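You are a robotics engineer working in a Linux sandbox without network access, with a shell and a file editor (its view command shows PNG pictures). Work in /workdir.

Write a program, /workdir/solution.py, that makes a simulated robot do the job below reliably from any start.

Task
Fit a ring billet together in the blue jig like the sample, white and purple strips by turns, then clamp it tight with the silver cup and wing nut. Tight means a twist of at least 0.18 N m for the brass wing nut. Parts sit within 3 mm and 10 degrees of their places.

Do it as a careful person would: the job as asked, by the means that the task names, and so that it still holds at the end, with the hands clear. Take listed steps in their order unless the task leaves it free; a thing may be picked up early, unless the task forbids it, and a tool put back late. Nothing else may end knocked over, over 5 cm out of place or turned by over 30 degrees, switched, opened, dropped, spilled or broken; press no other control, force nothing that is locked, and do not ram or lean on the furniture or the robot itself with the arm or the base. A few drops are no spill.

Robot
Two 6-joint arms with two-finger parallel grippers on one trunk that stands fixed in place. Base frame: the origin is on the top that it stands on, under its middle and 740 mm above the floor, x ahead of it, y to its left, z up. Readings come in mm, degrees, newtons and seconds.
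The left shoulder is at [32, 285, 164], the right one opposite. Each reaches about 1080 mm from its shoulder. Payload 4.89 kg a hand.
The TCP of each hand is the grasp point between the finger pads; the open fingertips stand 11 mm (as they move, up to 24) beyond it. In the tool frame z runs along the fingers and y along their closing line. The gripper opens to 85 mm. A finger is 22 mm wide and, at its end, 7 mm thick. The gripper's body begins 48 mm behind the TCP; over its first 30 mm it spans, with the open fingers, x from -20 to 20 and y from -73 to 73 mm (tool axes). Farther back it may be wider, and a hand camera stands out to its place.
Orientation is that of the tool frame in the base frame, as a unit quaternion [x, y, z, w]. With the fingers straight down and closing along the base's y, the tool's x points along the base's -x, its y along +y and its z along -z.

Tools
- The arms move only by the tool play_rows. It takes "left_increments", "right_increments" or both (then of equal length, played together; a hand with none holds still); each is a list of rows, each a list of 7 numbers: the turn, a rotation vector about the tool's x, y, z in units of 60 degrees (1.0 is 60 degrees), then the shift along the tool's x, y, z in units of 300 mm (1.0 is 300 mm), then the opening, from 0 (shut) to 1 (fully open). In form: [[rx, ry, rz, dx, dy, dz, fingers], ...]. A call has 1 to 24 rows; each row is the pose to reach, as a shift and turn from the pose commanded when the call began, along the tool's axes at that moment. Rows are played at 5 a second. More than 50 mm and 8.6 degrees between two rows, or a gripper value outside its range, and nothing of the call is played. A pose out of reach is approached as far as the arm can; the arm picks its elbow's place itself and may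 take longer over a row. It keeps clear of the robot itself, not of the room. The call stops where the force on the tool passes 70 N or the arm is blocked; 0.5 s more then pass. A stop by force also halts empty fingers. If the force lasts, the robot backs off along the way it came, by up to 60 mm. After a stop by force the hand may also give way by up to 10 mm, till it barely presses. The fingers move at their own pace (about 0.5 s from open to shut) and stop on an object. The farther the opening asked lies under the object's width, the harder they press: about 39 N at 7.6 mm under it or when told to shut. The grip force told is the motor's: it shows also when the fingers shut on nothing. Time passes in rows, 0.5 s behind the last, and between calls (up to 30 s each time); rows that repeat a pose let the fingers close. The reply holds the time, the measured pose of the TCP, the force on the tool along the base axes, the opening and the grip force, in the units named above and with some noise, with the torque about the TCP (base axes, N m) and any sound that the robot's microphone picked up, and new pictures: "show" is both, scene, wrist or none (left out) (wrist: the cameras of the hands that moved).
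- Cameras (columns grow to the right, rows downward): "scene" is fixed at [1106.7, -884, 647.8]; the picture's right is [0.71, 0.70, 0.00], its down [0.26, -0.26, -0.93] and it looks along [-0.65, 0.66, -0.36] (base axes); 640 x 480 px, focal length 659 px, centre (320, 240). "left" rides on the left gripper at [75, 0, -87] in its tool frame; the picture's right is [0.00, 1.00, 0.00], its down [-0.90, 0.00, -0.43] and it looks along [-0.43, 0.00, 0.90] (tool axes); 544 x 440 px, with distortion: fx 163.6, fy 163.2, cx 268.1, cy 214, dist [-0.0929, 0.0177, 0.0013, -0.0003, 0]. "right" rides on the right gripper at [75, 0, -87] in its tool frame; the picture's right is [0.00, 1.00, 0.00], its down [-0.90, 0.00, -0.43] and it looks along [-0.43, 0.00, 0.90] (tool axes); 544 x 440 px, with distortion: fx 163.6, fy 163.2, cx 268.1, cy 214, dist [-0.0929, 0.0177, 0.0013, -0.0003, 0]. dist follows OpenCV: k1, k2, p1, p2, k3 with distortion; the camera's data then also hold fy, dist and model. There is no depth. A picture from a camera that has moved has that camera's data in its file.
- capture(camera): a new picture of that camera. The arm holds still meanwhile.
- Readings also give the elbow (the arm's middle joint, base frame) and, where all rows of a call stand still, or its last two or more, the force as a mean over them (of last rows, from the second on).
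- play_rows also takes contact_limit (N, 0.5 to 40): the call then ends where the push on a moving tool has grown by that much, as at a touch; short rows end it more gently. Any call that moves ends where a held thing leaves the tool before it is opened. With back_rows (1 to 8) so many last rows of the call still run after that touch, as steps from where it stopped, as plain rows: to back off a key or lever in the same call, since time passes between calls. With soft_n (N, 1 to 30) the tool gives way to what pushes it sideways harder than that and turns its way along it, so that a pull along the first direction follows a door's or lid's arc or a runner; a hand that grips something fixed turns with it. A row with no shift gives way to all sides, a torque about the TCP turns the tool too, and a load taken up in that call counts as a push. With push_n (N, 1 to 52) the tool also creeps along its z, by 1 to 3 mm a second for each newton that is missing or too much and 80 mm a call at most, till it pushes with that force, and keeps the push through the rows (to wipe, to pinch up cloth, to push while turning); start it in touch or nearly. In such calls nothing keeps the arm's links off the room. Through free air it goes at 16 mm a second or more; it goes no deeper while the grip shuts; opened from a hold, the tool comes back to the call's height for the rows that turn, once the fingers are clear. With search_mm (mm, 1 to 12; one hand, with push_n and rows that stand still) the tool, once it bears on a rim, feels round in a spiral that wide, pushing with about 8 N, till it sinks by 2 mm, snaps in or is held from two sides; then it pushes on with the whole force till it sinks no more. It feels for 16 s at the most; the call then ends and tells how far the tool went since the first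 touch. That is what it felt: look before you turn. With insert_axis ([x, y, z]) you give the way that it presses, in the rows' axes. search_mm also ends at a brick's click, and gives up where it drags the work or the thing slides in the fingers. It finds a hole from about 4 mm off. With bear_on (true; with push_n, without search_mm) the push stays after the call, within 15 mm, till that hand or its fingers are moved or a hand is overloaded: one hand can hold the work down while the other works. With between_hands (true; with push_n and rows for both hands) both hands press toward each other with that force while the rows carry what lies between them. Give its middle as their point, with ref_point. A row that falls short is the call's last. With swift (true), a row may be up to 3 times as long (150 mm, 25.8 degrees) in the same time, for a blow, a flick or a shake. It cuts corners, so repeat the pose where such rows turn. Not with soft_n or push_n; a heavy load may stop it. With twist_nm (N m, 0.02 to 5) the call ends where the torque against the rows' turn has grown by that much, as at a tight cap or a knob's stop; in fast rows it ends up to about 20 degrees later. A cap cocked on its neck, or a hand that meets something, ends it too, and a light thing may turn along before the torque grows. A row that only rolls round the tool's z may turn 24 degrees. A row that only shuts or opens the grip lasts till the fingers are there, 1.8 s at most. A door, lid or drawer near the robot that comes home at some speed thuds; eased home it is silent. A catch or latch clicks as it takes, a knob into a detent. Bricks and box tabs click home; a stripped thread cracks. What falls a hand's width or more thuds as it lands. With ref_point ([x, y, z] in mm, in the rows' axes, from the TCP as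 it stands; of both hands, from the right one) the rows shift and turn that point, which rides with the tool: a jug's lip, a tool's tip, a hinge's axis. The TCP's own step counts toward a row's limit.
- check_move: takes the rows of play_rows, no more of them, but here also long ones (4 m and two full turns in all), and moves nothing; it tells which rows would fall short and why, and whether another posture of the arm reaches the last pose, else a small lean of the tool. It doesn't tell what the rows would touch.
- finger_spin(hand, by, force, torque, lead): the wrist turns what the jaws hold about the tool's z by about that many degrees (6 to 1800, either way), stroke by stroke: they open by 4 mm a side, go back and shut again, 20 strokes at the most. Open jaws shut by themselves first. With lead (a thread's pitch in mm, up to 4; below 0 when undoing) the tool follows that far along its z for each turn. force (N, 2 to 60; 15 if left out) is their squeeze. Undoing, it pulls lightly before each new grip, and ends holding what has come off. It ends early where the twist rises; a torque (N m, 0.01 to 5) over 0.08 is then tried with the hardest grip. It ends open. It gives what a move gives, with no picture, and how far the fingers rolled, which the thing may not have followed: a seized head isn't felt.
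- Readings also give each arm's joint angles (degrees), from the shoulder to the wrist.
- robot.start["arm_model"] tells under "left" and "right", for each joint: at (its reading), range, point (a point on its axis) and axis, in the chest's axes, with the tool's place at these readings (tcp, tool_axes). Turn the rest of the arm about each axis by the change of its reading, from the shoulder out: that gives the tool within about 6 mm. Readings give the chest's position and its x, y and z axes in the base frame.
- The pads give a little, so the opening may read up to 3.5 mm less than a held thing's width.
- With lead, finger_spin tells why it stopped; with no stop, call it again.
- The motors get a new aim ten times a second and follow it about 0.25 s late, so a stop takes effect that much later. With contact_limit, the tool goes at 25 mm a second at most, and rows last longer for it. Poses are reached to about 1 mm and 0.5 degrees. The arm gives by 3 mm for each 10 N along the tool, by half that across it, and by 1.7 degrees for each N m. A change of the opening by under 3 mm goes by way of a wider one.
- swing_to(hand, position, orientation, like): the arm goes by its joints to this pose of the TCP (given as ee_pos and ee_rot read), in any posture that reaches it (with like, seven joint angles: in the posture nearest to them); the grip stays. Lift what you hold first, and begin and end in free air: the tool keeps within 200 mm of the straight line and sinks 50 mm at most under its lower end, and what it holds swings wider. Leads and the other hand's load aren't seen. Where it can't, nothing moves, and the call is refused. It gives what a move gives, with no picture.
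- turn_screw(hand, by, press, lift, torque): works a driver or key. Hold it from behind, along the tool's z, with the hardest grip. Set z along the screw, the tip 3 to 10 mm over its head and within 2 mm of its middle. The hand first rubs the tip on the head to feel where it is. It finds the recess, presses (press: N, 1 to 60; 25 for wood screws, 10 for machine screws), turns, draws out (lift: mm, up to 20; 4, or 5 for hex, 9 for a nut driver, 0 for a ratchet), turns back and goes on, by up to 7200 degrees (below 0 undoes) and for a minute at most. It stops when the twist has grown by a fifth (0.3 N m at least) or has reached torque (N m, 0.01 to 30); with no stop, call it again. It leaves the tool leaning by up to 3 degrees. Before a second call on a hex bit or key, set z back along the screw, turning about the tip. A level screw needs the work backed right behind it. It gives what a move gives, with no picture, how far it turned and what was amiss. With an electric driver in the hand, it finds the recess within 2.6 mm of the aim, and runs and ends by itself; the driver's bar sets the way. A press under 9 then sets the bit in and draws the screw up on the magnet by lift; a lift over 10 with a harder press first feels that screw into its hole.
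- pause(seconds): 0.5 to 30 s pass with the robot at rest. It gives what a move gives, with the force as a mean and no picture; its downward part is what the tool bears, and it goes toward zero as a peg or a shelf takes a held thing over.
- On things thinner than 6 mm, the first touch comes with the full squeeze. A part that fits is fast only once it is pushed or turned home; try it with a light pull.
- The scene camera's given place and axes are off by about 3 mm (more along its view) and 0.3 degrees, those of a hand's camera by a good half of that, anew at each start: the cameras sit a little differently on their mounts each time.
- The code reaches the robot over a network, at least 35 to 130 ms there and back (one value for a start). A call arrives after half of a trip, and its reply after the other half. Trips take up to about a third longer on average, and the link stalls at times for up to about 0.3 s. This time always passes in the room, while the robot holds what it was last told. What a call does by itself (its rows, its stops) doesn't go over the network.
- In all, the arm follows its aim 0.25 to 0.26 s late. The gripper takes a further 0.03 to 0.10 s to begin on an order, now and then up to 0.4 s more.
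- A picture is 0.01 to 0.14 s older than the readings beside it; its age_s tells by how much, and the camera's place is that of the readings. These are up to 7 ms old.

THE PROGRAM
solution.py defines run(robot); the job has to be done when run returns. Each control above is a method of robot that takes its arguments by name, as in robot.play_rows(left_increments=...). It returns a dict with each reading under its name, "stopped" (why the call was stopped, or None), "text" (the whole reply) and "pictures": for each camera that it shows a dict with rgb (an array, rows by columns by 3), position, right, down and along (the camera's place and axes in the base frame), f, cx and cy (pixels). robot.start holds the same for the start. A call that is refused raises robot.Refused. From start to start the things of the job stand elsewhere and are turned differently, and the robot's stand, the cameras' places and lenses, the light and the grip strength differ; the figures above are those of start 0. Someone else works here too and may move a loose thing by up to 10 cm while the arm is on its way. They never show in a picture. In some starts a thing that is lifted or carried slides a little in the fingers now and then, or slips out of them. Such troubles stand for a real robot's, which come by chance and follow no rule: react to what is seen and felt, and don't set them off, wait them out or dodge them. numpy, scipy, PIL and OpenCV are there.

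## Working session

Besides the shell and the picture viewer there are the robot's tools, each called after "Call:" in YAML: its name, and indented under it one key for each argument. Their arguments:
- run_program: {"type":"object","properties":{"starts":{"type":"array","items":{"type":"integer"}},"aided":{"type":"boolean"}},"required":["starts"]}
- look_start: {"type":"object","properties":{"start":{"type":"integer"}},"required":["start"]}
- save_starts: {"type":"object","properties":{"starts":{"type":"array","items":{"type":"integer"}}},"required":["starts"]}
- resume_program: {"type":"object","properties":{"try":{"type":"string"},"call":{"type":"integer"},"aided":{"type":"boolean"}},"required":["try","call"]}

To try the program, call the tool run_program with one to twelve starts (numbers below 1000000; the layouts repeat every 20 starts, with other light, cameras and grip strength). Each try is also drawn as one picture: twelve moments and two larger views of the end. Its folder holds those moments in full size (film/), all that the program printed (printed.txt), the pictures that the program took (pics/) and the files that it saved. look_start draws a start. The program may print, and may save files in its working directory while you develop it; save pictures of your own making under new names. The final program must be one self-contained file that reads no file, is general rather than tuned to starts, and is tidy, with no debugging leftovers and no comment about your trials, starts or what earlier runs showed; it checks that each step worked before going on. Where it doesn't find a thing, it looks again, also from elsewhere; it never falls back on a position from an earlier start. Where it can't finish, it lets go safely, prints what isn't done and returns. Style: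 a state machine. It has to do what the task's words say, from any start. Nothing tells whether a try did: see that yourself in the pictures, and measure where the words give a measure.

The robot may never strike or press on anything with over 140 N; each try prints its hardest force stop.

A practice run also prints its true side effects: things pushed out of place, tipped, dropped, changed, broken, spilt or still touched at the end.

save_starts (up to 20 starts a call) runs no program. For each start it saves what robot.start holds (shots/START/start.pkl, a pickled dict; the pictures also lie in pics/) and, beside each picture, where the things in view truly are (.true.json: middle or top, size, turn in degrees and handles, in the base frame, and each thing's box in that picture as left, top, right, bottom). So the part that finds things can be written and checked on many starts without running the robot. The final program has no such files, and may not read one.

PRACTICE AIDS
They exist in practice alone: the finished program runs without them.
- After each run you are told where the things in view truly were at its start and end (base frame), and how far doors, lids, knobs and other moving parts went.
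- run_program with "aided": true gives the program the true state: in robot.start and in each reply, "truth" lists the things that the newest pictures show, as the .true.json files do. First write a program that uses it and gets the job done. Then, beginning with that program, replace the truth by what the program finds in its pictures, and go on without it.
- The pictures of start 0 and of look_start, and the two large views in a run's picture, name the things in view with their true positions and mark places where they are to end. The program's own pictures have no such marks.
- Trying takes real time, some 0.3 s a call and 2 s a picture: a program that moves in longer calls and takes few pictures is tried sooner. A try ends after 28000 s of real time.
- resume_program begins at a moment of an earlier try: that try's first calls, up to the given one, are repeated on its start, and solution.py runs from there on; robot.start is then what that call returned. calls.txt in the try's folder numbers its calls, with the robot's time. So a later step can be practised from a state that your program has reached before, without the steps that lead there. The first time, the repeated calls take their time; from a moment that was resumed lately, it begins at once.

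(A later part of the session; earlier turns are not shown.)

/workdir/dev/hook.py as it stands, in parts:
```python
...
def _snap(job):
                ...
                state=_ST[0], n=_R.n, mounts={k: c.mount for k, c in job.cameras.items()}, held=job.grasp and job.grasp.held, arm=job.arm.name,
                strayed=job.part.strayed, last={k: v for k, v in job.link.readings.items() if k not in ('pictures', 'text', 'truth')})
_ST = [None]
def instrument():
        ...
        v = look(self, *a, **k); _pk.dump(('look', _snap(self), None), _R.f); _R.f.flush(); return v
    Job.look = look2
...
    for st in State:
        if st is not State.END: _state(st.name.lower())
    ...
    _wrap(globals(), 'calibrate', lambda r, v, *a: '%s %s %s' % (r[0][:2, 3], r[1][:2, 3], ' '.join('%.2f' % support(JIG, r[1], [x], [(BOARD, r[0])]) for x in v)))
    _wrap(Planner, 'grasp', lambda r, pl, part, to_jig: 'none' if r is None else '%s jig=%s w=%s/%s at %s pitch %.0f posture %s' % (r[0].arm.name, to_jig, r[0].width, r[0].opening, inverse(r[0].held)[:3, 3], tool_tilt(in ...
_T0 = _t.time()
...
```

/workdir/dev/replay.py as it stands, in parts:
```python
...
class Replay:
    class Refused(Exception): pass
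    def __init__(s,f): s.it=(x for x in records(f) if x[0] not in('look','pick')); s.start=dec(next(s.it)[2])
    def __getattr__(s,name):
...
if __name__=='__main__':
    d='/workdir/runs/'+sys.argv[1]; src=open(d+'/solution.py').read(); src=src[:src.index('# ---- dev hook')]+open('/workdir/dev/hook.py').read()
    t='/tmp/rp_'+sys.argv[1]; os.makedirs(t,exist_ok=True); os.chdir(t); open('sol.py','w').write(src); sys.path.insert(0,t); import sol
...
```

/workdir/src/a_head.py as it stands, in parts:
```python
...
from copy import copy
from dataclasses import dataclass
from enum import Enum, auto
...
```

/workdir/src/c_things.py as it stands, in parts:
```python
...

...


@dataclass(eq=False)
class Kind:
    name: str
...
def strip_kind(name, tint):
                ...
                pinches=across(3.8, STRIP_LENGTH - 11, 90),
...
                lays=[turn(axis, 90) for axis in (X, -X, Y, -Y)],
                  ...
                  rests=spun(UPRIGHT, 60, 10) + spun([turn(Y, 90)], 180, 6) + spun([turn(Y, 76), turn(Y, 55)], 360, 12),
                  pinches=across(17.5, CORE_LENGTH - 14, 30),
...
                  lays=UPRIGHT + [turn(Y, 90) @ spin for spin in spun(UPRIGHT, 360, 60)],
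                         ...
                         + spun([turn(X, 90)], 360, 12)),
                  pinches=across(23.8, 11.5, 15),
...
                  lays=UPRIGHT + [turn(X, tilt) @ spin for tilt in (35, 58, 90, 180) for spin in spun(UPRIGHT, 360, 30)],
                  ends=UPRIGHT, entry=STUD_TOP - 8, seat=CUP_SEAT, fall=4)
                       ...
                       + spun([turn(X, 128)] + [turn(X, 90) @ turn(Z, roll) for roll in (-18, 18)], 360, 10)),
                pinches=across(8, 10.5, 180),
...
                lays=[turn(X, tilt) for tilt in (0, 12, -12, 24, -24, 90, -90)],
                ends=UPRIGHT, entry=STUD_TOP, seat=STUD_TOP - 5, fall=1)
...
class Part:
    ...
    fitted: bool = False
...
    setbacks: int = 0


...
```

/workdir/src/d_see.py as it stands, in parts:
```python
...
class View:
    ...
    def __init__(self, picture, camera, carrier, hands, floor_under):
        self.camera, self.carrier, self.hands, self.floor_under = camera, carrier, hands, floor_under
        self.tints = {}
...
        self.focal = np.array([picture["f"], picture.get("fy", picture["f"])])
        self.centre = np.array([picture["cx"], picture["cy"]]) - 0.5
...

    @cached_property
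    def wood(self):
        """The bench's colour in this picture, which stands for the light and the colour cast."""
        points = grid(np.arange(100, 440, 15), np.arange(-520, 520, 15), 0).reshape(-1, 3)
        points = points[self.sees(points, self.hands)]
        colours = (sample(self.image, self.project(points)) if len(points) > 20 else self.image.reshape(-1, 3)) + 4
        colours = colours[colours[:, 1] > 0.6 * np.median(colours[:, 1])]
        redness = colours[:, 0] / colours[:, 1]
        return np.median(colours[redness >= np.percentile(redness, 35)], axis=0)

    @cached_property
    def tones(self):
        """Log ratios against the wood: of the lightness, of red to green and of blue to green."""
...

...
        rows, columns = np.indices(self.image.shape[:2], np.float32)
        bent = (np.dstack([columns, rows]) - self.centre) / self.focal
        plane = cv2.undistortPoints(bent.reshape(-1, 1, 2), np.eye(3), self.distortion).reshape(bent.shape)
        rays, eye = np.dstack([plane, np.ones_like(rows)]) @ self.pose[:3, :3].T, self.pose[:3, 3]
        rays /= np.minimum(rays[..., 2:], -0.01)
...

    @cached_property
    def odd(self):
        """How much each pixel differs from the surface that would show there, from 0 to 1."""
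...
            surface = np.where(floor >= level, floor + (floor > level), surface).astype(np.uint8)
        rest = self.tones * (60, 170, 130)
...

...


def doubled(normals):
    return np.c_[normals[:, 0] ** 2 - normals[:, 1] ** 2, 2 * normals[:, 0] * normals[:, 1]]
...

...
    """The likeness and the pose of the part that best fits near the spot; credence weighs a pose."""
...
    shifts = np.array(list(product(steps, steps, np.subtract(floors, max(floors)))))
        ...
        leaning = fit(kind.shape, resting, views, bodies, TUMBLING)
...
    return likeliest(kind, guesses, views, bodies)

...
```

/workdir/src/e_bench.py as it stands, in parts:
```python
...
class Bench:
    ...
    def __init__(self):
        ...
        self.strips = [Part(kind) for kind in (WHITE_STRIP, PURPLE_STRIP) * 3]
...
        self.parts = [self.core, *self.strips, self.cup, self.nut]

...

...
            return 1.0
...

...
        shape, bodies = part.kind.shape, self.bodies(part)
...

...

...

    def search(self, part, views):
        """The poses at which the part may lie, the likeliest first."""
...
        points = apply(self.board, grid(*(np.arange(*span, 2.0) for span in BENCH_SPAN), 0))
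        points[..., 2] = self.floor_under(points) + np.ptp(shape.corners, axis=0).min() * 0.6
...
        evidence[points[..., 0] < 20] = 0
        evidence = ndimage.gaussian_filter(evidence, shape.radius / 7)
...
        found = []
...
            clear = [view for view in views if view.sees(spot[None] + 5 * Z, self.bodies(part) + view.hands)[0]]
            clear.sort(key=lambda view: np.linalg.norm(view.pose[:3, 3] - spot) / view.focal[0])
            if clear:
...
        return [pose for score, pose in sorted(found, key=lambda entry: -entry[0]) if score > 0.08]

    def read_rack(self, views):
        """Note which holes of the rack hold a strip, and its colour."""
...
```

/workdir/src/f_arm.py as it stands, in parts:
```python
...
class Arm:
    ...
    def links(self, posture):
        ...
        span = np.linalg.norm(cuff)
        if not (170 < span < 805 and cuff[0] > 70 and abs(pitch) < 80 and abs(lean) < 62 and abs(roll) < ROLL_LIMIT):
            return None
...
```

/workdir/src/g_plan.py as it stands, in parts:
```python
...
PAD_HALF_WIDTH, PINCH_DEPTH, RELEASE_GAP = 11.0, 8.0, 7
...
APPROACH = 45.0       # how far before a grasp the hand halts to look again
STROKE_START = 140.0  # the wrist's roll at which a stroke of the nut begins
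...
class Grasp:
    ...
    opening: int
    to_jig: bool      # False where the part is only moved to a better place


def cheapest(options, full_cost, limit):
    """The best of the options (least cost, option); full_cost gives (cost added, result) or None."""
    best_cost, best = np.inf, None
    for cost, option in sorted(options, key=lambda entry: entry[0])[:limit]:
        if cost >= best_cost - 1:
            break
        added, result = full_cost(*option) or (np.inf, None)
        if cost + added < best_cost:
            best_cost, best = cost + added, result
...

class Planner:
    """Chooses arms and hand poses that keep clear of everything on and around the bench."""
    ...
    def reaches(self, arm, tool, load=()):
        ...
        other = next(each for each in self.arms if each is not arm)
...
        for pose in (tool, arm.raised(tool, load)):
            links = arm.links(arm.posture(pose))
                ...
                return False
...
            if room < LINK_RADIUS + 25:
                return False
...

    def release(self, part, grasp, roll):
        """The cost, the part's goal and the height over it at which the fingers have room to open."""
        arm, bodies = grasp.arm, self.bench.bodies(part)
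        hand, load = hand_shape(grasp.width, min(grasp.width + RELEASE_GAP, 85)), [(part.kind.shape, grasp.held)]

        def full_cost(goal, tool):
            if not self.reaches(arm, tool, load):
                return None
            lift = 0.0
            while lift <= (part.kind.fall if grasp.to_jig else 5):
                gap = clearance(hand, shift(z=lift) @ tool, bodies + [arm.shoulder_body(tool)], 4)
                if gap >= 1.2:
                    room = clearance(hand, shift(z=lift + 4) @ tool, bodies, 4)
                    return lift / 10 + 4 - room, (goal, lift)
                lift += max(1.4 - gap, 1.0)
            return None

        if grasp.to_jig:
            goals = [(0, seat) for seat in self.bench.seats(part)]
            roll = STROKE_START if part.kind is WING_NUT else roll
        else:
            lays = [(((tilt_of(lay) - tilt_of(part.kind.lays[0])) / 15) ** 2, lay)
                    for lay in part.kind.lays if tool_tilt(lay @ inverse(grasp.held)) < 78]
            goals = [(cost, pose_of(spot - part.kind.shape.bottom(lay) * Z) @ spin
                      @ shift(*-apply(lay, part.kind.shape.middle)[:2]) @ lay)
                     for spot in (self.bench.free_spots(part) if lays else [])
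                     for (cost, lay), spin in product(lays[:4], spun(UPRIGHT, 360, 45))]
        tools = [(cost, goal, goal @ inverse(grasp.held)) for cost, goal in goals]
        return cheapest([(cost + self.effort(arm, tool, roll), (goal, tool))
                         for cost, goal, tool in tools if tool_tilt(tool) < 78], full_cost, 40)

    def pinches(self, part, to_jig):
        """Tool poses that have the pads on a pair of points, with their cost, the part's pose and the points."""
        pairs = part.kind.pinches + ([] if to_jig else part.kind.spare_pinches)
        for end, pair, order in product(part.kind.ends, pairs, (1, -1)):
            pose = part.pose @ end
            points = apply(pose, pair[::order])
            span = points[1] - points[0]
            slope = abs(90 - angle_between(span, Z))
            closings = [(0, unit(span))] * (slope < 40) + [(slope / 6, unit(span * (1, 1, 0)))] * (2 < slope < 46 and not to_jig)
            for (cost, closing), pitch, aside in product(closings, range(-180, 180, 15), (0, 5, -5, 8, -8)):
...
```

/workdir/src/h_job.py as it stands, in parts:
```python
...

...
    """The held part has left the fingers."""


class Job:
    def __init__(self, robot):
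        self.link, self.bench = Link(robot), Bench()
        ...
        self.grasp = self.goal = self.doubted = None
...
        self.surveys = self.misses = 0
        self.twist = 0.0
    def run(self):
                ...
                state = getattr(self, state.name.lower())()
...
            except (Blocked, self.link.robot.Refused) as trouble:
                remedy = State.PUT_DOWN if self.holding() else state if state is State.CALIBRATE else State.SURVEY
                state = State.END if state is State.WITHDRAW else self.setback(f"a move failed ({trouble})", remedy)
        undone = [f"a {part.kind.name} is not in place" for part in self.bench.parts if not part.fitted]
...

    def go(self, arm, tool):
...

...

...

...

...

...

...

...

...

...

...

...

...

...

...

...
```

```bash
cd /workdir/dev; python3 - <<'E'
from ed import *
sub('c_things.py',
("from dataclasses import dataclass","from dataclasses import dataclass, field") if False else ("    setbacks: int = 0\n","    strayed: bool = False       # whether it left the fingers unbidden\n    leads: tuple = ()           # further poses at which it may be\n    setbacks: int = 0\n"),
("spare_pinches=across(3.8, STRIP_LENGTH / 2, 90) + [np.array([0 * Z, STRIP_LENGTH * Z])],","spare_pinches=across(3.8, 37, 90) + across(3.8, 50, 90) + [lengthwise(0, STRIP_LENGTH)],"),
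("spare_pinches=[np.array([0 * Z, CORE_LENGTH * Z])],","spare_pinches=across(17.5, 30, 30) + [lengthwise(0, CORE_LENGTH)],"),
("pinches=across(17.5, CORE_LENGTH - 14, 30), spare","pinches=across(17.5, CORE_LENGTH - 14, 30),\n                  spare"),
("pinches=across(23.8, 11.5, 15), spare_pinches=across(23.8, 5, 30),","pinches=across(23.8, 11.5, 15),\n                  spare_pinches=across(23.8, 5, 30) + [apply(spin, lengthwise(20, 15)) for spin in spun(UPRIGHT, 360, 60)],"),
("for tilt in (35, 58) for spin","for tilt in (35, 58, 90, 180) for spin"),
("pinches=across(8, 10.5, 180), spare_pinches=[np.array([(-20.6, 0, 16.5), (20.6, 0, 16.5)])],","pinches=across(8, 10.5, 180),\n                spare_pinches=[np.array([(-20.6, 0, 16.5), (20.6, 0, 16.5)]), lengthwise(4, 17), lengthwise(-4, 17)],"),
("24, -24, 80, -80)","24, -24, 90, -90)"),
("@dataclass(eq=False)\nclass Kind:",'''def lengthwise(y, length):
    """A pair of points on a part's two ends."""
    return np.array([(0, y, 0), (0, y, length)])


@dataclass(eq=False)
class Kind:'''))
sub('d_see.py',
("        self.tints = {}\n","        self.tints = {}\n        self.before = None  # an earlier view from the same place\n"),
('''    @cached_property
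    def odd(self):
        """How much each pixel differs from the surface that would show there, from 0 to 1."""
        rows, columns = np.indices(self.image.shape[:2], np.float32)
        bent = (np.dstack([columns, rows]) - self.centre) / self.focal
        plane = cv2.undistortPoints(bent.reshape(-1, 1, 2), np.eye(3), self.distortion).reshape(bent.shape)
        rays, eye = np.dstack([plane, np.ones_like(rows)]) @ self.pose[:3, :3].T, self.pose[:3, 3]
        rays /= np.minimum(rays[..., 2:], -0.01)
        surface = np.zeros(rows.shape, np.uint8)
        for level in (1, 5, BOARD_TOP, 10, 17, BOARD_TOP + DISC_TOP, RACK_TOP):
            floor = self.floor_under(eye + (level - eye[2]) * rays)
''','''    def on_levels(self, *levels):
        """For each level, the points at which the pixels' rays come down to it."""
        rows, columns = np.indices(self.image.shape[:2], np.float32)
        bent = (np.dstack([columns, rows]) - self.centre) / self.focal
        plane = cv2.undistortPoints(bent.reshape(-1, 1, 2), np.eye(3), self.distortion).reshape(bent.shape)
        rays, eye = np.dstack([plane, np.ones_like(rows)]) @ self.pose[:3, :3].T, self.pose[:3, 3]
        rays /= np.minimum(rays[..., 2:], -0.01)
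        return {level: eye + (level - eye[2]) * rays for level in levels}

    @cached_property
    def odd(self):
        """How much each pixel differs from the surface that would show there, from 0 to 1."""
        surface = np.zeros(self.image.shape[:2], np.uint8)
        for level, points in self.on_levels(1, 5, BOARD_TOP, 10, 17, BOARD_TOP + DISC_TOP, RACK_TOP).items():
            floor = self.floor_under(points)
'''),
("def doubled(normals):",'''def changed(view):
    """The tint of what was not yet there in the earlier view from the same place."""
    earlier = sample(view.before.tones, view.before.project(view.on_levels(BOARD_TOP)[BOARD_TOP]))
    earlier += np.median(view.tones - earlier, axis=(0, 1))
    excess = np.maximum(view.tones - cv2.dilate(earlier, None), cv2.erode(earlier, None) - view.tones)
    return ramp(np.linalg.norm(np.maximum(excess, 0) * (80, 170, 130), axis=2), 4, 12).astype(np.float32)


def doubled(normals):'''),
("def locate(kind, spot, floors, views, bodies, reach, tries):\n    \"\"\"The likeness and the pose of the part that best fits within reach of the spot.\"\"\"\n    steps = np.arange(-reach, reach + 1, 1.5)",
 "def locate(kind, spot, floors, views, bodies, credence, tries):\n    \"\"\"The likeness and the pose of the part that best fits near the spot; credence weighs a pose.\"\"\"\n    steps = np.arange(-0.6 * kind.shape.radius, 0.6 * kind.shape.radius + 1, 1.5)"),
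("""        guesses += [(trust * ramp(clearance(kind.shape, pose, bodies), -6, -2), pose)
                    for trust, pose in ((1.0, resting), (0.88, leaning))]
""","""        guesses += [(credence(resting), resting), (0.88 * credence(leaning), leaning)]
"""))
between('e_bench.py','    def locate(','    def read_rack','''    def freshness(self, part, pose):
        """How surely, from 0 to 1, a part that has strayed is new at this pose."""
        if not part.strayed:
            return 1.0
        return ramp(tint_share(changed, part.kind.shape, pose, self.compared, self.bodies(part)), 0.04, 0.25)

    def locate(self, part, spot, views, tries):
        shape, bodies = part.kind.shape, self.bodies(part)
        floors = set(self.floor_under(spot + lathe((0, 0), (shape.radius, 0))))
        if np.linalg.norm((spot - self.jig[:3, 3])[:2]) < DISC_RADIUS:
            floors |= {round(apply(other.pose, other.kind.shape.corners)[:, 2].max()) for other in self.parts if other.fitted}
            floors |= {self.jig[2, 3] + COLLAR_TOP}

        def credence(pose):
            return ramp(clearance(shape, pose, bodies), -6, -2) * self.freshness(part, pose)

        return locate(part.kind, spot, sorted(floors), views, bodies, credence, tries)

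    def search(self, part, views):
        """The poses at which the part may lie, the likeliest first."""
        shape, tint = part.kind.shape, part.kind.tint
        points = apply(self.board, grid(*(np.arange(*span, 2.0) for span in BENCH_SPAN), 0))
        points[..., 2] = self.floor_under(points) + np.ptp(shape.corners, axis=0).min() * 0.6
        if part.strayed:
            views, tint = self.compared, lambda view: (0.2 + view.tinted(part.kind.tint)) * view.tinted(changed)
        evidence = plan_map(views, tint, points, [(POST, self.jig)] + self.standing(part))
        evidence[points[..., 0] < 20] = 0
        evidence = ndimage.gaussian_filter(evidence, shape.radius / 7)
        evidence /= evidence.max() + 0.01
        peaks = (evidence == ndimage.maximum_filter(evidence, 21)) & (evidence > 0.3)
        found = []
        for strength, spot in sorted(zip(evidence[peaks], points[peaks]), key=lambda entry: -entry[0])[:5]:
            clear = [view for view in views if view.sees(spot[None] + 5 * Z, self.bodies(part) + view.hands)[0]]
            clear.sort(key=lambda view: np.linalg.norm(view.pose[:3, 3] - spot) / view.focal[0])
            if clear:
                score, pose = self.locate(part, spot, clear[:3], tries=3)
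                found.append((score + 0.1 * strength, pose))
        return [pose for score, pose in sorted(found, key=lambda entry: -entry[0]) if score > 0.08]

''')
sub('e_bench.py',("        self.parts = [self.core","        self.compared = []  # the latest views that each have an earlier one\n        self.parts = [self.core"))
sub('g_plan.py',
("""        idle = np.vstack([other.links(other.posture(other.parked)), apply(other.parked, [-60 * Z, -150 * Z])])
""","""        idle = np.vstack([other.links(other.posture(other.parked)), apply(other.parked, HAND_LINE),
                          other.shoulder, other.shoulder - 100 * Z])
"""),
("""            room = min((apply(inverse(self.bench.board), links)[:, :2] - ROOM_CORNER).min(), MAST.gap(links).min(),
                       links[:, 2].min() - 60, np.linalg.norm(links[:, None] - idle, axis=2).min() - LINK_RADIUS)
""","""            apart = np.linalg.norm(np.vstack([links, apply(pose, HAND_LINE)])[:, None] - idle, axis=2).min()
            room = min((apply(inverse(self.bench.board), links)[:, :2] - ROOM_CORNER).min(), MAST.gap(links).min(),
                       links[:, 2].min() - 60, apart - LINK_RADIUS - 10)
"""),
("APPROACH = 45.0 ","HAND_LINE = (-60 * Z, -150 * Z)\nAPPROACH = 45.0 "),
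("(2 < slope < 25 and not to_jig)","(2 < slope < 46 and not to_jig)"))
between('h_job.py','            except (Blocked','        undone =','''            except Dropped:
                state = self.lost("it slipped out of the fingers", strayed=True)
            except (Blocked, self.link.robot.Refused) as trouble:
                remedy = State.PUT_DOWN if self.holding() else state if state is State.CALIBRATE else State.SURVEY
                state = State.END if state is State.WITHDRAW else self.setback(f"a move failed ({trouble})", remedy)
''')
between('h_job.py','    def go(','    def look(self','''    def go(self, arm, tool):
        """Park the other arm and take this one to the pose."""
        for each, target in [(other, other.parked) for other in self.arms if other is not arm] + [(arm, tool)]:
            stopped = each.travel(target)
            self.mind_load()
            if distance(each.tool, target) > 10 or turn_between(each.tool, target) > 5:
                self.planner.shunned.append((each, target))
                raise Blocked(stopped or f"the {each.name} arm fell short")
        self.arm = arm

    def holding(self):
        return any(arm.load for arm in self.arms)

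    def mind_load(self):
        if self.holding() and self.grasp.arm.width < 2.5:
            self.grasp.arm.load = []
            raise Dropped

''')
between('h_job.py','    def lost(','    # States','''    def lost(self, what, strayed=False):
        part = self.part
        part.pose, part.racked, part.fitted, part.strayed = None, False, False, part.strayed or strayed
        return self.setback(what, State.SURVEY)

    def look_from(self, arm, tool):
        """The view from the arm at this pose; with the arm parked, the scene camera's."""
        self.go(arm, tool)
        return self.look(None if tool is arm.parked else arm)

    def take_stock(self, views):
        """Find the strips in the rack and every part whose place is unknown."""
        self.bench.read_rack(views)
        for part in self.bench.parts:
            if part.pose is None:
                part.pose, *part.leads = self.bench.search(part, views) or [None]

''')
between('h_job.py','    def calibrate(self','    def choose','''    def calibrate(self):
        """Find the board and the jig, and calibrate the cameras by looking at them from several sides."""
        bench, stations, views = self.bench, [], []

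        def visit(arm, tool):
            stations.append((arm, tool))
            views.append(self.look_from(arm, tool))

        ahead, outward, height = SURVEY_STATIONS[self.part.setbacks % 3]
        for arm in self.arms:
            visit(arm, shift(ahead, -arm.inward * outward, height) @ DOWN)
            bench.board, bench.jig = find_board(views), find_jig(views)
            if bench.board is None or bench.jig is None:
                return self.setback("the board and the jig are not in sight", State.CALIBRATE)
            facing = pose_of(bench.jig[:3, 3]) @ turn(Z, heading(bench.jig[:3, 3] - arm.shoulder) / 2)
            tools = [facing @ turn(Z, yaw) @ shift(beyond, 0, 160) @ turn(Y, pitch) @ DOWN
                     for yaw, beyond, pitch in CALIBRATION_STATIONS]
            for tool in [tool for tool in tools if self.planner.reaches(arm, tool)][:4]:
                visit(arm, tool)
        visit(self.arm, self.arm.parked)
        bench.board, bench.jig = calibrate(views, bench.board, bench.jig)
        if min(support(JIG, bench.jig, [view], [(BOARD, bench.board)]) for view in views) < SURE:
            return self.setback("the pictures disagree about the jig", State.CALIBRATE)
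        self.first_views = list(zip(stations, views))
        self.take_stock(views)
        return State.CHOOSE

    def survey(self):
        """Look over the bench again from the first places, to see what has changed, and from new ones."""
        bench, part = self.bench, self.part
        views = []
        for station, before in self.first_views:
            station[0].opening = 85.0
            views.append(self.look_from(*station))
            views[-1].before = before
        bench.compared = views.copy()
        self.surveys += 1
        ahead, outward, height = SURVEY_STATIONS[self.surveys % len(SURVEY_STATIONS)]
        for arm in [] if part.strayed else self.arms:
            tool = shift(ahead, -arm.inward * outward, height) @ DOWN
            if self.planner.reaches(arm, tool):
                views.append(self.look_from(arm, tool))
        if not bench.follow_jig(views):
            return self.setback("the jig is not in sight", State.SURVEY)
        if part.strayed and bench.find_in_jig(part, views)[0] > 1.2 * SURE:
            return State.CHECK
        self.take_stock(views)
        return State.CHOOSE

''')
between('h_job.py','    def find(self','    def pick','''    def find(self):
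        """Look closely where the part seems to be, and then at the other places where it may be."""
        bench, part, sightings = self.bench, self.part, [(0, None)]
        while part.pose is not None and sightings[-1][0] < SURE and len(sightings) < 4:
            spot = apply(part.pose, part.kind.shape.middle)
            self.look_closely(spot)
            sightings.append(bench.locate(part, spot, self.views, tries=8))
            if sightings[-1][0] < SURE and not part.strayed:
                part.leads = [*bench.search(part, self.views)[:1], *part.leads] if len(sightings) == 2 else part.leads
            part.pose, *part.leads = part.leads or [None]
        score, part.pose = max(sightings, key=lambda entry: entry[0])
        return State.PICK if score > (0.6 * SURE if part.strayed else SURE) else self.lost("not found")

''')
sub('h_job.py',
("class Job:\n","class Dropped(Exception):\n    \"\"\"The held part has left the fingers.\"\"\"\n\n\nclass Job:\n"),
("        self.views = []\n        self.surveys","        self.views, self.first_views = [], []\n        self.surveys"),
("""        if self.holding():
            arm.feel(shift(z=-1) @ tool, step=2.0, force=3.0)
        if not self.holding():
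            return self.lost("it slipped out of the fingers")
""","""        arm.feel(shift(z=-1) @ tool, step=2.0, force=3.0)
"""),
("""                if not self.holding():
                    return self.lost("it slipped out of the fingers")
                shown""","                shown"),
("        if self.holding() and not arm.feel(","        self.mind_load()\n        if not arm.feel("),
("""        if self.holding() and not entered and self.misses:
""","""        self.mind_load()
        if not entered and (self.misses or kind is not WING_NUT):
"""),
("search_mm=3","search_mm=2 + min(self.misses, 2)"),
("""        if not self.holding():
            self.let_go(self.grasp.width + RELEASE_GAP)
            return self.setback("it slipped out of the fingers", State.CHECK)
""","            self.mind_load()\n"),
("""        if not self.holding():
            self.let_go(WING_ROOM)
            return self.setback("it slipped out of the fingers", State.CHECK)
""","        self.mind_load()\n"),
("arm.load, part.pose, part.racked = [(shape, self.grasp.held)], None, False\n        arm.move(shift(z=30) @ arm.tool, step=10.0)\n","arm.load, part.pose, part.racked, part.strayed = [(shape, self.grasp.held)], None, False, False\n        arm.move(shift(z=30) @ arm.tool, step=10.0)\n        self.mind_load()\n"),
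('self.lost("the fingers met something on the way to it")','self.lost("the fingers met something on the way to it")'),
('self.lost("it is not in the jig")','self.lost("it is not in the jig", strayed=True)'),
("        if abs(arm.width - self.grasp.width) > 4:","        if arm.width < 2.5 or abs(arm.width - self.grasp.width) > (4 if self.grasp.to_jig else 8):"))
sub('dev/hook.py',("    Job.look = look2\n","""    Job.look = look2
    pick = Job.pick
    def pick2(self):
        _pk.dump(('pick', dict(_snap(self), truth=_R.truth), None), _R.f); return pick(self)
    Job.pick = pick2
"""),("last={k: v","strayed=job.part.strayed, last={k: v"))
sub('dev/replay.py',("if x[0]!='look'","if x[0] not in('look','pick')"))
E
cd ..; ./mk.sh dev; cd dev; cat > t13.py <<'E'
from lib import *
import sys
LL=looks('012_start47'); l=[l for l in LL if l.state=='find' and l.part==8][0]; rng=np.random.default_rng(int(sys.argv[1]))
B=l.bench(); arms=fake_arms(l.last); P=Planner(B,arms)
def plan(part,pose,tag):
    part.pose=pose; t=time.time(); r=P.grasp(part,True) or P.grasp(part,False); s='NONE'
    if r:
        g=r[0]; e=P.release(part,g,0); s='%s jig=%d w=%d tooltilt %.0f -> goal tilt %.0f lift %.0f'%(g.arm.name,g.to_jig,g.width,tool_tilt(r[1]@inverse(g.held)),tilt_of(e[1][0]),e[1][1]) if e else 'no release'
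    print(tag,apply(inverse(B.board)@pose,part.kind.shape.middle).round(),'tilt %.0f'%tilt_of(pose),s,'%.1fs'%(time.time()-t),flush=True)
def rand(part,rest):
    sh=part.kind.shape
    while True:
        c=apply(B.board,[rng.uniform(-110,130),rng.uniform(-100,270),0]); p=turn(Z,rng.uniform(0,360))@rest
        p=shift(*(c-apply(p,sh.middle))[:2],B.floor_under(c)-sh.bottom(p))@p
        if clearance(sh,p,B.bodies(part))>-.3: return p
if sys.argv[1]=='0':
    x=[x for x in LL if x.state=='survey' and x.n>293][0]
    for roll in (-18,18):
        p=turn(Z,49)@turn(X,90)@turn(Z,roll); plan(B.nut,shift(*((330,261,0)-apply(p,NUT.middle))[:2],-NUT.bottom(p))@p,'47')
    for i in range(10): plan(B.nut,rand(B.nut,[turn(X,128),turn(X,90)@turn(Z,18)][i%2]),'nut')
else:
    B.cup.fitted=False
    for i in range(5): plan(B.cup,rand(B.cup,turn(X,180)),'cup')
    B.cup.pose=None; s=B.strips[-1]; s.fitted=False
    for i in range(8): plan(s,rand(s,turn(X,90)),'strip')
E
python3 t13.py 0 > /tmp/o0 & python3 t13.py 1 > /tmp/o1; wait; cat /tmp/o0 /tmp/o1
```

```text
1727 solution.py
47 [ -2. 251.   8.] tilt 90 NONE 4.2s
47 [ -2. 251.   8.] tilt 90 left jig=0 w=17 tooltilt 45 -> goal tilt 90 lift 0 3.7s
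nut [43. -0. 33.] tilt 128 NONE 6.7s
nut [-106.  201.    8.] tilt 90 NONE 1.6s
nut [ 36. 170.  17.] tilt 128 left jig=0 w=41 tooltilt 8 -> goal tilt 90 lift 3 8.8s
nut [114. 202.   8.] tilt 90 left jig=0 w=17 tooltilt 45 -> goal tilt 90 lift 0 5.9s
nut [-80. 148.  17.] tilt 128 NONE 2.8s
nut [38. 42. 33.] tilt 90 left jig=0 w=17 tooltilt 45 -> goal tilt 90 lift 0 9.0s
nut [125. 154.   8.] tilt 128 left jig=0 w=41 tooltilt 38 -> goal tilt 24 lift 1 4.7s
nut [63. 94. 17.] tilt 90 left jig=0 w=39 tooltilt 30 -> goal tilt 24 lift 1 16.7s
nut [  7. 229.  17.] tilt 128 left jig=0 w=41 tooltilt 7 -> goal tilt 90 lift 1 8.8s
nut [-24. 111.  17.] tilt 90 left jig=0 w=39 tooltilt 30 -> goal tilt 24 lift 1 10.6s
cup [118.  15.   8.] tilt 180 left jig=0 w=48 tooltilt 30 -> goal tilt 90 lift 0 38.0s
cup [ -1. -50.  33.] tilt 180 right jig=0 w=48 tooltilt 30 -> goal tilt 90 lift 0 28.3s
cup [-43.  80.  16.] tilt 180 left jig=0 w=48 tooltilt 30 -> goal tilt 90 lift 0 26.4s
cup [121. 168.   7.] tilt 180 left jig=0 w=48 tooltilt 30 -> goal tilt 90 lift 0 42.9s
cup [ 76. 127.  16.] tilt 180 left jig=0 w=48 tooltilt 30 -> goal tilt 90 lift 0 68.1s
strip [-100.   96.    4.] tilt 90 left jig=1 w=8 tooltilt 45 -> goal tilt 0 lift 13 0.4s
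strip [12. 89. 13.] tilt 90 left jig=1 w=8 tooltilt 45 -> goal tilt 0 lift 13 1.7s
strip [-64. -70.  13.] tilt 90 right jig=0 w=8 tooltilt 0 -> goal tilt 90 lift 1 0.7s
strip [ 97. 224.   4.] tilt 90 left jig=1 w=8 tooltilt 45 -> goal tilt 0 lift 13 0.6s
strip [-44. -97.  35.] tilt 90 right jig=1 w=8 tooltilt 60 -> goal tilt 0 lift 16 2.1s
strip [ 63. 209.  13.] tilt 90 left jig=1 w=8 tooltilt 45 -> goal tilt 0 lift 15 0.7s
strip [-58. 137.  13.] tilt 90 left jig=1 w=8 tooltilt 60 -> goal tilt 0 lift 18 0.9s
strip [121. -44.   4.] tilt 90 left jig=1 w=8 tooltilt 45 -> goal tilt 0 lift 13 1.8s
```

```bash
cd /workdir/dev; python3 - <<'E'
from ed import *
between('c_things.py','def lengthwise','@dataclass(eq=False)\nclass Part:','''@dataclass(eq=False)
class Kind:
    name: str
    shape: Shape
    tint: Callable
    rests: list    # the ways in which it can lie
    pinches: list  # pairs of points at which the pads can hold it to fit it
    lays: list     # groups of ways in which it can be put down for a new grasp, the most useful first
    ends: list     # the turns end for end that leave it as it was
    entry: float   # its foot's height over the jig's foot where it meets the work
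    seat: float    # that height once it is home
    fall: float    # how far it may be left to slide home by itself


def tipped(tilts, step):
    return [turn(X, tilt) @ spin for tilt in tilts for spin in spun(UPRIGHT, 360, step)]


def strip_kind(name, tint):
    return Kind(name, STRIP, tint,
                rests=(spun(UPRIGHT, 90, 15) + spun([turn(X, 90)], 180, 4)
                       + spun([turn(X, tilt) for tilt in (82, 73, 62, 48, 30, 15)], 360, 6)),
                pinches=across(3.8, STRIP_LENGTH - 11, 90), lays=[tipped([90], 90)],
                ends=UPRIGHT + [shift(z=STRIP_LENGTH) @ turn(X, 180)], entry=CORE_TOP, seat=DISC_TOP, fall=30)


UPRIGHT = [np.eye(4)]
WHITE_STRIP, PURPLE_STRIP = strip_kind("white strip", white), strip_kind("purple strip", purple)
BLACK_CORE = Kind("core", CORE, black,
                  rests=spun(UPRIGHT, 60, 10) + spun([turn(Y, 90)], 180, 6) + spun([turn(Y, 76), turn(Y, 55)], 360, 12),
                  pinches=across(17.5, CORE_LENGTH - 14, 30), lays=[UPRIGHT, tipped([90], 30)],
                  ends=UPRIGHT + [shift(z=CORE_LENGTH) @ turn(X, 180)], entry=STUD_TOP, seat=DISC_TOP, fall=14)
SILVER_CUP = Kind("cup", CUP, silver,
                  rests=(UPRIGHT + [turn(X, 180)] + spun([turn(X, tilt) for tilt in (20, 40, 140, 160)], 360, 30)
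                         + spun([turn(X, tilt) for tilt in (70, 90, 110)], 360, 12)),
                  pinches=across(23.8, 11.5, 15), lays=[UPRIGHT + tipped([30, 52], 15), tipped([90], 15), [turn(X, 180)]],
                  ends=UPRIGHT, entry=STUD_TOP - 8, seat=CUP_SEAT, fall=4)
WING_NUT = Kind("wing nut", NUT, brass,
                rests=(spun(UPRIGHT, 180, 10) + spun([turn(axis, 17) for axis in (X, Y, X + Y, X - Y)], 360, 12)
                       + spun([turn(X, 128)] + [turn(X, 90) @ turn(Z, roll) for roll in (-18, 18)], 360, 10)),
                pinches=across(8, 10.5, 180), lays=[UPRIGHT + tipped([12, 22], 45), tipped([90], 180)],
                ends=UPRIGHT, entry=STUD_TOP, seat=STUD_TOP - 5, fall=1)


''')
sub('f_arm.py',("abs(pitch) < 80","-75 < pitch < 95"))
sub('g_plan.py',("    to_jig: bool      # False where the part is only moved to a better place\n","    lays: list        # the ways in which the part may be put down; None if it goes to the jig\n"),
("HAND_LINE =","STEEPEST_GRASP, STEEPEST_RELEASE = 62, 91\nHAND_LINE ="),
("""                       links[:, 2].min() - 60, apart - LINK_RADIUS - 10)
            if room < LINK_RADIUS + 25:
                return False
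""","""                       links[:, 2].min(), apart - LINK_RADIUS - 10)
            low = links[links[:, 2] < TRAVEL_HEIGHT + LINK_RADIUS]
            if room < LINK_RADIUS + 25 or len(low) and any(
                    shape.gap(apply(inverse(place), low)).min() < LINK_RADIUS + 10 for shape, place in self.bench.bodies()):
                return False
"""))
between('g_plan.py','    def release(self',None,'''    def release(self, part, grasp, roll):
        """The cost, the part's goal and the height over it at which the fingers have room to open."""
        arm, shape, bodies = grasp.arm, part.kind.shape, self.bench.bodies(part)
        hand = hand_shape(grasp.width, min(grasp.width + RELEASE_GAP, 85))

        def full_cost(goal, tool):
            lift = 0.0
            while lift <= (4 if grasp.lays else part.kind.fall):
                gap = clearance(hand, shift(z=lift) @ tool, bodies + [arm.shoulder_body(tool)], 4)
                if gap >= (0.3 if grasp.lays else 1.2):
                    room = clearance(hand, shift(z=lift + 4) @ tool, bodies, 4)
                    ways = [shift(z=lift) @ tool @ shift(z=-back) for back in (0, APPROACH)]
                    reached = all(self.reaches(arm, way, [(shape, grasp.held)]) for way in ways)
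                    return (lift / 10 + 4 - room, (goal, lift)) if reached else None
                lift += max(0.5 - gap, 1.0)
            return None

        if grasp.lays:
            costs = lay_costs(grasp.lays, grasp.held)
            lay = grasp.lays[costs.argmin()]
            centred = shift(*-apply(lay, shape.middle)[:2], -shape.bottom(lay)) @ lay
            goals = [pose_of(spot) @ spin @ centred for spot in self.bench.free_spots(part) for spin in spun(UPRIGHT, 360, 30)]
        else:
            goals, roll = self.bench.seats(part), STROKE_START if part.kind is WING_NUT else roll
        tools = [(goal, goal @ inverse(grasp.held)) for goal in goals]
        return cheapest([(self.effort(arm, tool, roll), (goal, tool)) for goal, tool in tools
                         if tool_tilt(tool) < STEEPEST_RELEASE and arm.links(arm.posture(tool)) is not None], full_cost, 40)

    def pinches(self, part, lays):
        """Tool poses that have the pads on a pair of points, with their cost, the part's pose and the points."""
        if lays:
            holds = [(part.pose, points, closing) for points, closing in rough_pinches(part.kind.shape, part.pose)]
        else:
            holds = [(pose, apply(pose, pair), unit(pose[:3, :3] @ (pair[1] - pair[0])))
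                     for pose in part.pose @ np.array(part.kind.ends) for pair in part.kind.pinches]
        for (pose, points, closing), order, pitch in product(holds, (1, -1), range(-180, 180, 15)):
            points, closing = points[::order], order * closing
            ahead = unit(np.cross(Z if lays else pose[:3, 2], closing))
            tool = pose_of(points.mean(0), np.c_[ahead, closing, np.cross(ahead, closing)]) @ turn(Y, pitch)
            cost = lay_costs(lays or UPRIGHT, inverse(tool) @ pose).min() + (angle_between(points[1] - points[0], closing) / 15) ** 2
            if tool_tilt(tool) < STEEPEST_GRASP and cost < np.inf and (lays or pitch == 0 or part.kind is not WING_NUT):
                on_pads = apply(inverse(tool), points)
                depth = on_pads[:, 2].max() + PINCH_DEPTH - fingertip(np.ptp(on_pads[:, 1]))
                for aside in (0, 5, -5, 8, -8):
                    yield cost + abs(aside) / 5, pose, points, tool @ shift(aside, 0, depth)

    def grasp(self, part, lays):
        """The best grasp of a part, and the part's pose as the grasp counts it."""
        shape, bodies = part.kind.shape, self.bench.bodies(part)

        def full_cost(arm, pose, points, tool, play):
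            width = round((points[1] - points[0]) @ tool[:3, 1])
            opening = min(width + play, 85)
            hand, around = hand_shape(width, opening), bodies + [arm.shoulder_body(tool)]
            for _ in range(6):
                on_pads = apply(inverse(tool), points)
                hold = min(PAD_HALF_WIDTH - np.abs(on_pads[:, 0]).max(), fingertip(width) - on_pads[:, 2].max())
                gap = clearance(hand, tool, around, 14) if hold > 1 else -np.inf
                if gap > 0.2 or gap < -13:
                    break
                tool = shift(z=max(0.3 - gap, 0.3)) @ tool
            if (gap <= 0.2 or clearance(hand_shape(opening), tool, [(shape, pose)]) < 0.2
                    or not all(self.reaches(arm, tool @ shift(z=-back), [(shape, inverse(tool) @ pose)]) for back in (0, APPROACH))):
                return None
            room = min(clearance(hand, tool @ shift(z=-back), around, 5) for back in (5, 20, APPROACH))
            grasp = Grasp(arm, inverse(tool) @ pose, width, opening, lays)
            ending = self.release(part, grasp, arm.posture(tool)[5]) if room > 0.3 else None
            if ending is None:
                return None
            counted = (tool_tilt(ending[1][0] @ inverse(grasp.held)) / 25) ** 2
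            return ending[0] - counted + 5 - room + 8 / min(hold, 4) - 2, (grasp, pose)

        options = []
        for (cost, pose, points, tool), arm in product(self.pinches(part, lays), self.arms):
            if arm.links(arm.posture(tool)) is not None:
                cost += self.effort(arm, tool, arm.posture(arm.tool)[5]) + distance(arm.tool, tool) / 400
                options += [(cost + narrow, (arm, pose, points, tool, play)) for narrow, play in ((0, 16), (2, 7))]
        return (cheapest(options, full_cost, 2500) or (0, None))[1]
''')
sub('g_plan.py',("class Planner:",'''def lay_costs(lays, held):
    """What it costs to put a held part down in each of these ways: for the tool's tilt and the part's."""
    ups = np.array(lays)[:, 2, :3]
    tool_tilts, tilts = np.degrees(np.arccos(np.clip([-ups @ held[2, :3], ups[:, 2]], -1, 1)))
    return np.where(tool_tilts < STEEPEST_RELEASE, (tool_tilts / 25) ** 2 + ((tilts - tilts[0]) / 12) ** 2, np.inf)


def rough_pinches(shape, pose):
    """Level closing lines across a part as it lies, each with the two points that the pads would meet."""
    middle = pose_of(apply(pose, shape.middle)) @ turn(Z, heading(pose[:, 2 if 8 < tilt_of(pose) < 172 else 0]))
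    for frame, offset in product(middle @ np.array(spun(UPRIGHT, 180, 15)), (0, 0.6, -0.6)):
        points = apply(inverse(frame) @ pose, shape.edges[0])
        points = points[abs(points[:, 0] - offset * shape.radius) < PAD_HALF_WIDTH]
        if len(points) == 0 or np.ptp(points[:, 0]) < 0.7 * PAD_HALF_WIDTH * bool(offset):
            continue
        sides = [(y, points[abs(points[:, 1] - y) < 1.3]) for y in (points[:, 1].min(), points[:, 1].max())]
        pair = np.array([(near[:, 0].mean(), y, near[:, 2].max() - 1) for y, near in sides])
        at_pad_edge = abs(pair[:, 0] - offset * shape.radius).max() > 7
        if angle_between(pair[1] - pair[0], Y) < 30 and 3 < np.ptp(pair[:, 1]) < 78 and not at_pad_edge:
            yield apply(frame, pair), frame[:3, 1]


class Planner:'''),
("""    best_cost, best = np.inf, None
    for cost, option in sorted(options, key=lambda entry: entry[0])[:limit]:
        if cost >= best_cost - 1:
            break
        added, result = full_cost(*option) or (np.inf, None)
""","""    best_cost, best, feasible = np.inf, None, 0
    for cost, option in sorted(options, key=lambda entry: entry[0])[:limit]:
        if cost >= best_cost - 1 or feasible >= 25:
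            break
        added, result = full_cost(*option) or (np.inf, None)
        feasible += result is not None
"""))
sub('h_job.py',
("        plan = self.planner.grasp(part, to_jig=True) or self.planner.grasp(part, to_jig=False)\n","        plan = next(filter(None, (self.planner.grasp(part, lays) for lays in (None, *part.kind.lays))), None)\n"),
("(4 if self.grasp.to_jig else 8)","(8 if self.grasp.lays else 4)"),
("State.AIM if self.grasp.to_jig else State.PUT_DOWN","State.PUT_DOWN if self.grasp.lays else State.AIM"),
("""        self.grasp.to_jig = False
        plan = self.planner.release(part, self.grasp, arm.posture(arm.tool)[5])
        if plan is None:
""","""        for self.grasp.lays in part.kind.lays:
            plan = self.planner.release(part, self.grasp, arm.posture(arm.tool)[5])
            if plan:
                break
        else:
"""))
sub('dev/hook.py',("lambda r, pl, part, to_jig:","lambda r, pl, part, lays:"),("(r[0].arm.name, to_jig,","(r[0].arm.name, lays is None,"))
sub('dev/t13.py',("P.grasp(part,True) or P.grasp(part,False)","next(filter(None,(P.grasp(part,l) for l in (None,*part.kind.lays))),None)"),("g.to_jig","g.lays is None"),("lift %.0f'","lift %.0f tool %.0f at %s'"),(",e[1][1]) if",",e[1][1],tool_tilt(e[1][0]@inverse(g.held)),(inverse(B.board)@e[1][0])[:2,3].round()) if"))
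E
python3 t13.py 0 > /tmp/o0 2>&1 & python3 t13.py 1 > /tmp/o1 2>&1; wait; cat /tmp/o0 /tmp/o1
```

```text
47 [ -2. 251.   8.] tilt 90 left jig=0 w=18 tooltilt 0 -> goal tilt 90 lift 0 tool 18 at [140.   9.] 6.2s
47 [ -2. 251.   8.] tilt 90 left jig=0 w=13 tooltilt 60 -> goal tilt 12 lift 4 tool 53 at [ 136. -148.] 5.6s
nut [43. -0. 33.] tilt 128 NONE 6.6s
nut [-106.  201.    8.] tilt 90 right jig=0 w=18 tooltilt 0 -> goal tilt 90 lift 0 tool 18 at [140.  -9.] 3.0s
nut [ 36. 170.  17.] tilt 128 left jig=0 w=41 tooltilt 0 -> goal tilt 90 lift 1 tool 38 at [ 24. 125.] 0.8s
nut [114. 202.   8.] tilt 90 left jig=0 w=13 tooltilt 60 -> goal tilt 12 lift 3 tool 53 at [ 136. -148.] 5.7s
nut [-80. 148.  17.] tilt 128 NONE 4.1s
nut [38. 42. 33.] tilt 90 right jig=0 w=40 tooltilt 0 -> goal tilt 12 lift 3 tool 79 at [  -3. -137.] 6.4s
nut [125. 154.   8.] tilt 128 left jig=0 w=41 tooltilt 30 -> goal tilt 22 lift 1 tool 76 at [  -2. -135.] 0.1s
nut [63. 94. 17.] tilt 90 left jig=0 w=40 tooltilt 45 -> goal tilt 12 lift 3 tool 35 at [134.   2.] 1.0s
nut [  7. 229.  17.] tilt 128 left jig=0 w=41 tooltilt 0 -> goal tilt 90 lift 1 tool 38 at [ 24. 125.] 0.8s
nut [-24. 111.  17.] tilt 90 left jig=0 w=40 tooltilt 45 -> goal tilt 12 lift 0 tool 34 at [  -7. -136.] 1.0s
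cup [118.  15.   8.] tilt 180 right jig=0 w=48 tooltilt 45 -> goal tilt 52 lift 0 tool 83 at [   1. -137.] 13.3s
cup [ -1. -50.  33.] tilt 180 right jig=0 w=48 tooltilt 45 -> goal tilt 52 lift 0 tool 83 at [   1. -137.] 6.3s
cup [-43.  80.  16.] tilt 180 left jig=0 w=48 tooltilt 45 -> goal tilt 52 lift 4 tool 83 at [   0. -134.] 2.5s
cup [121. 168.   7.] tilt 180 left jig=0 w=48 tooltilt 45 -> goal tilt 52 lift 0 tool 83 at [   1. -137.] 11.1s
cup [ 76. 127.  16.] tilt 180 left jig=0 w=48 tooltilt 45 -> goal tilt 52 lift 0 tool 83 at [   1. -137.] 7.8s
strip [-100.   96.    4.] tilt 90 left jig=1 w=8 tooltilt 45 -> goal tilt 0 lift 14 tool 45 at [-14.   4.] 1.1s
strip [12. 89. 13.] tilt 90 left jig=1 w=8 tooltilt 45 -> goal tilt 0 lift 13 tool 45 at [-14.   4.] 1.8s
strip [-64. -70.  13.] tilt 90 right jig=0 w=8 tooltilt 0 -> goal tilt 90 lift 0 tool 0 at [  27. -118.] 2.2s
strip [ 97. 224.   4.] tilt 90 left jig=1 w=8 tooltilt 60 -> goal tilt 0 lift 16 tool 30 at [-14.   4.] 0.9s
strip [-44. -97.  35.] tilt 90 right jig=1 w=8 tooltilt 45 -> goal tilt 0 lift 14 tool 45 at [-14.   4.] 2.1s
strip [ 63. 209.  13.] tilt 90 left jig=1 w=8 tooltilt 45 -> goal tilt 0 lift 15 tool 45 at [-14.   4.] 0.6s
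strip [-58. 137.  13.] tilt 90 left jig=1 w=8 tooltilt 60 -> goal tilt 0 lift 16 tool 30 at [-14.   4.] 0.8s
strip [121. -44.   4.] tilt 90 left jig=1 w=8 tooltilt 45 -> goal tilt 0 lift 14 tool 45 at [-14.   4.] 1.6s
```

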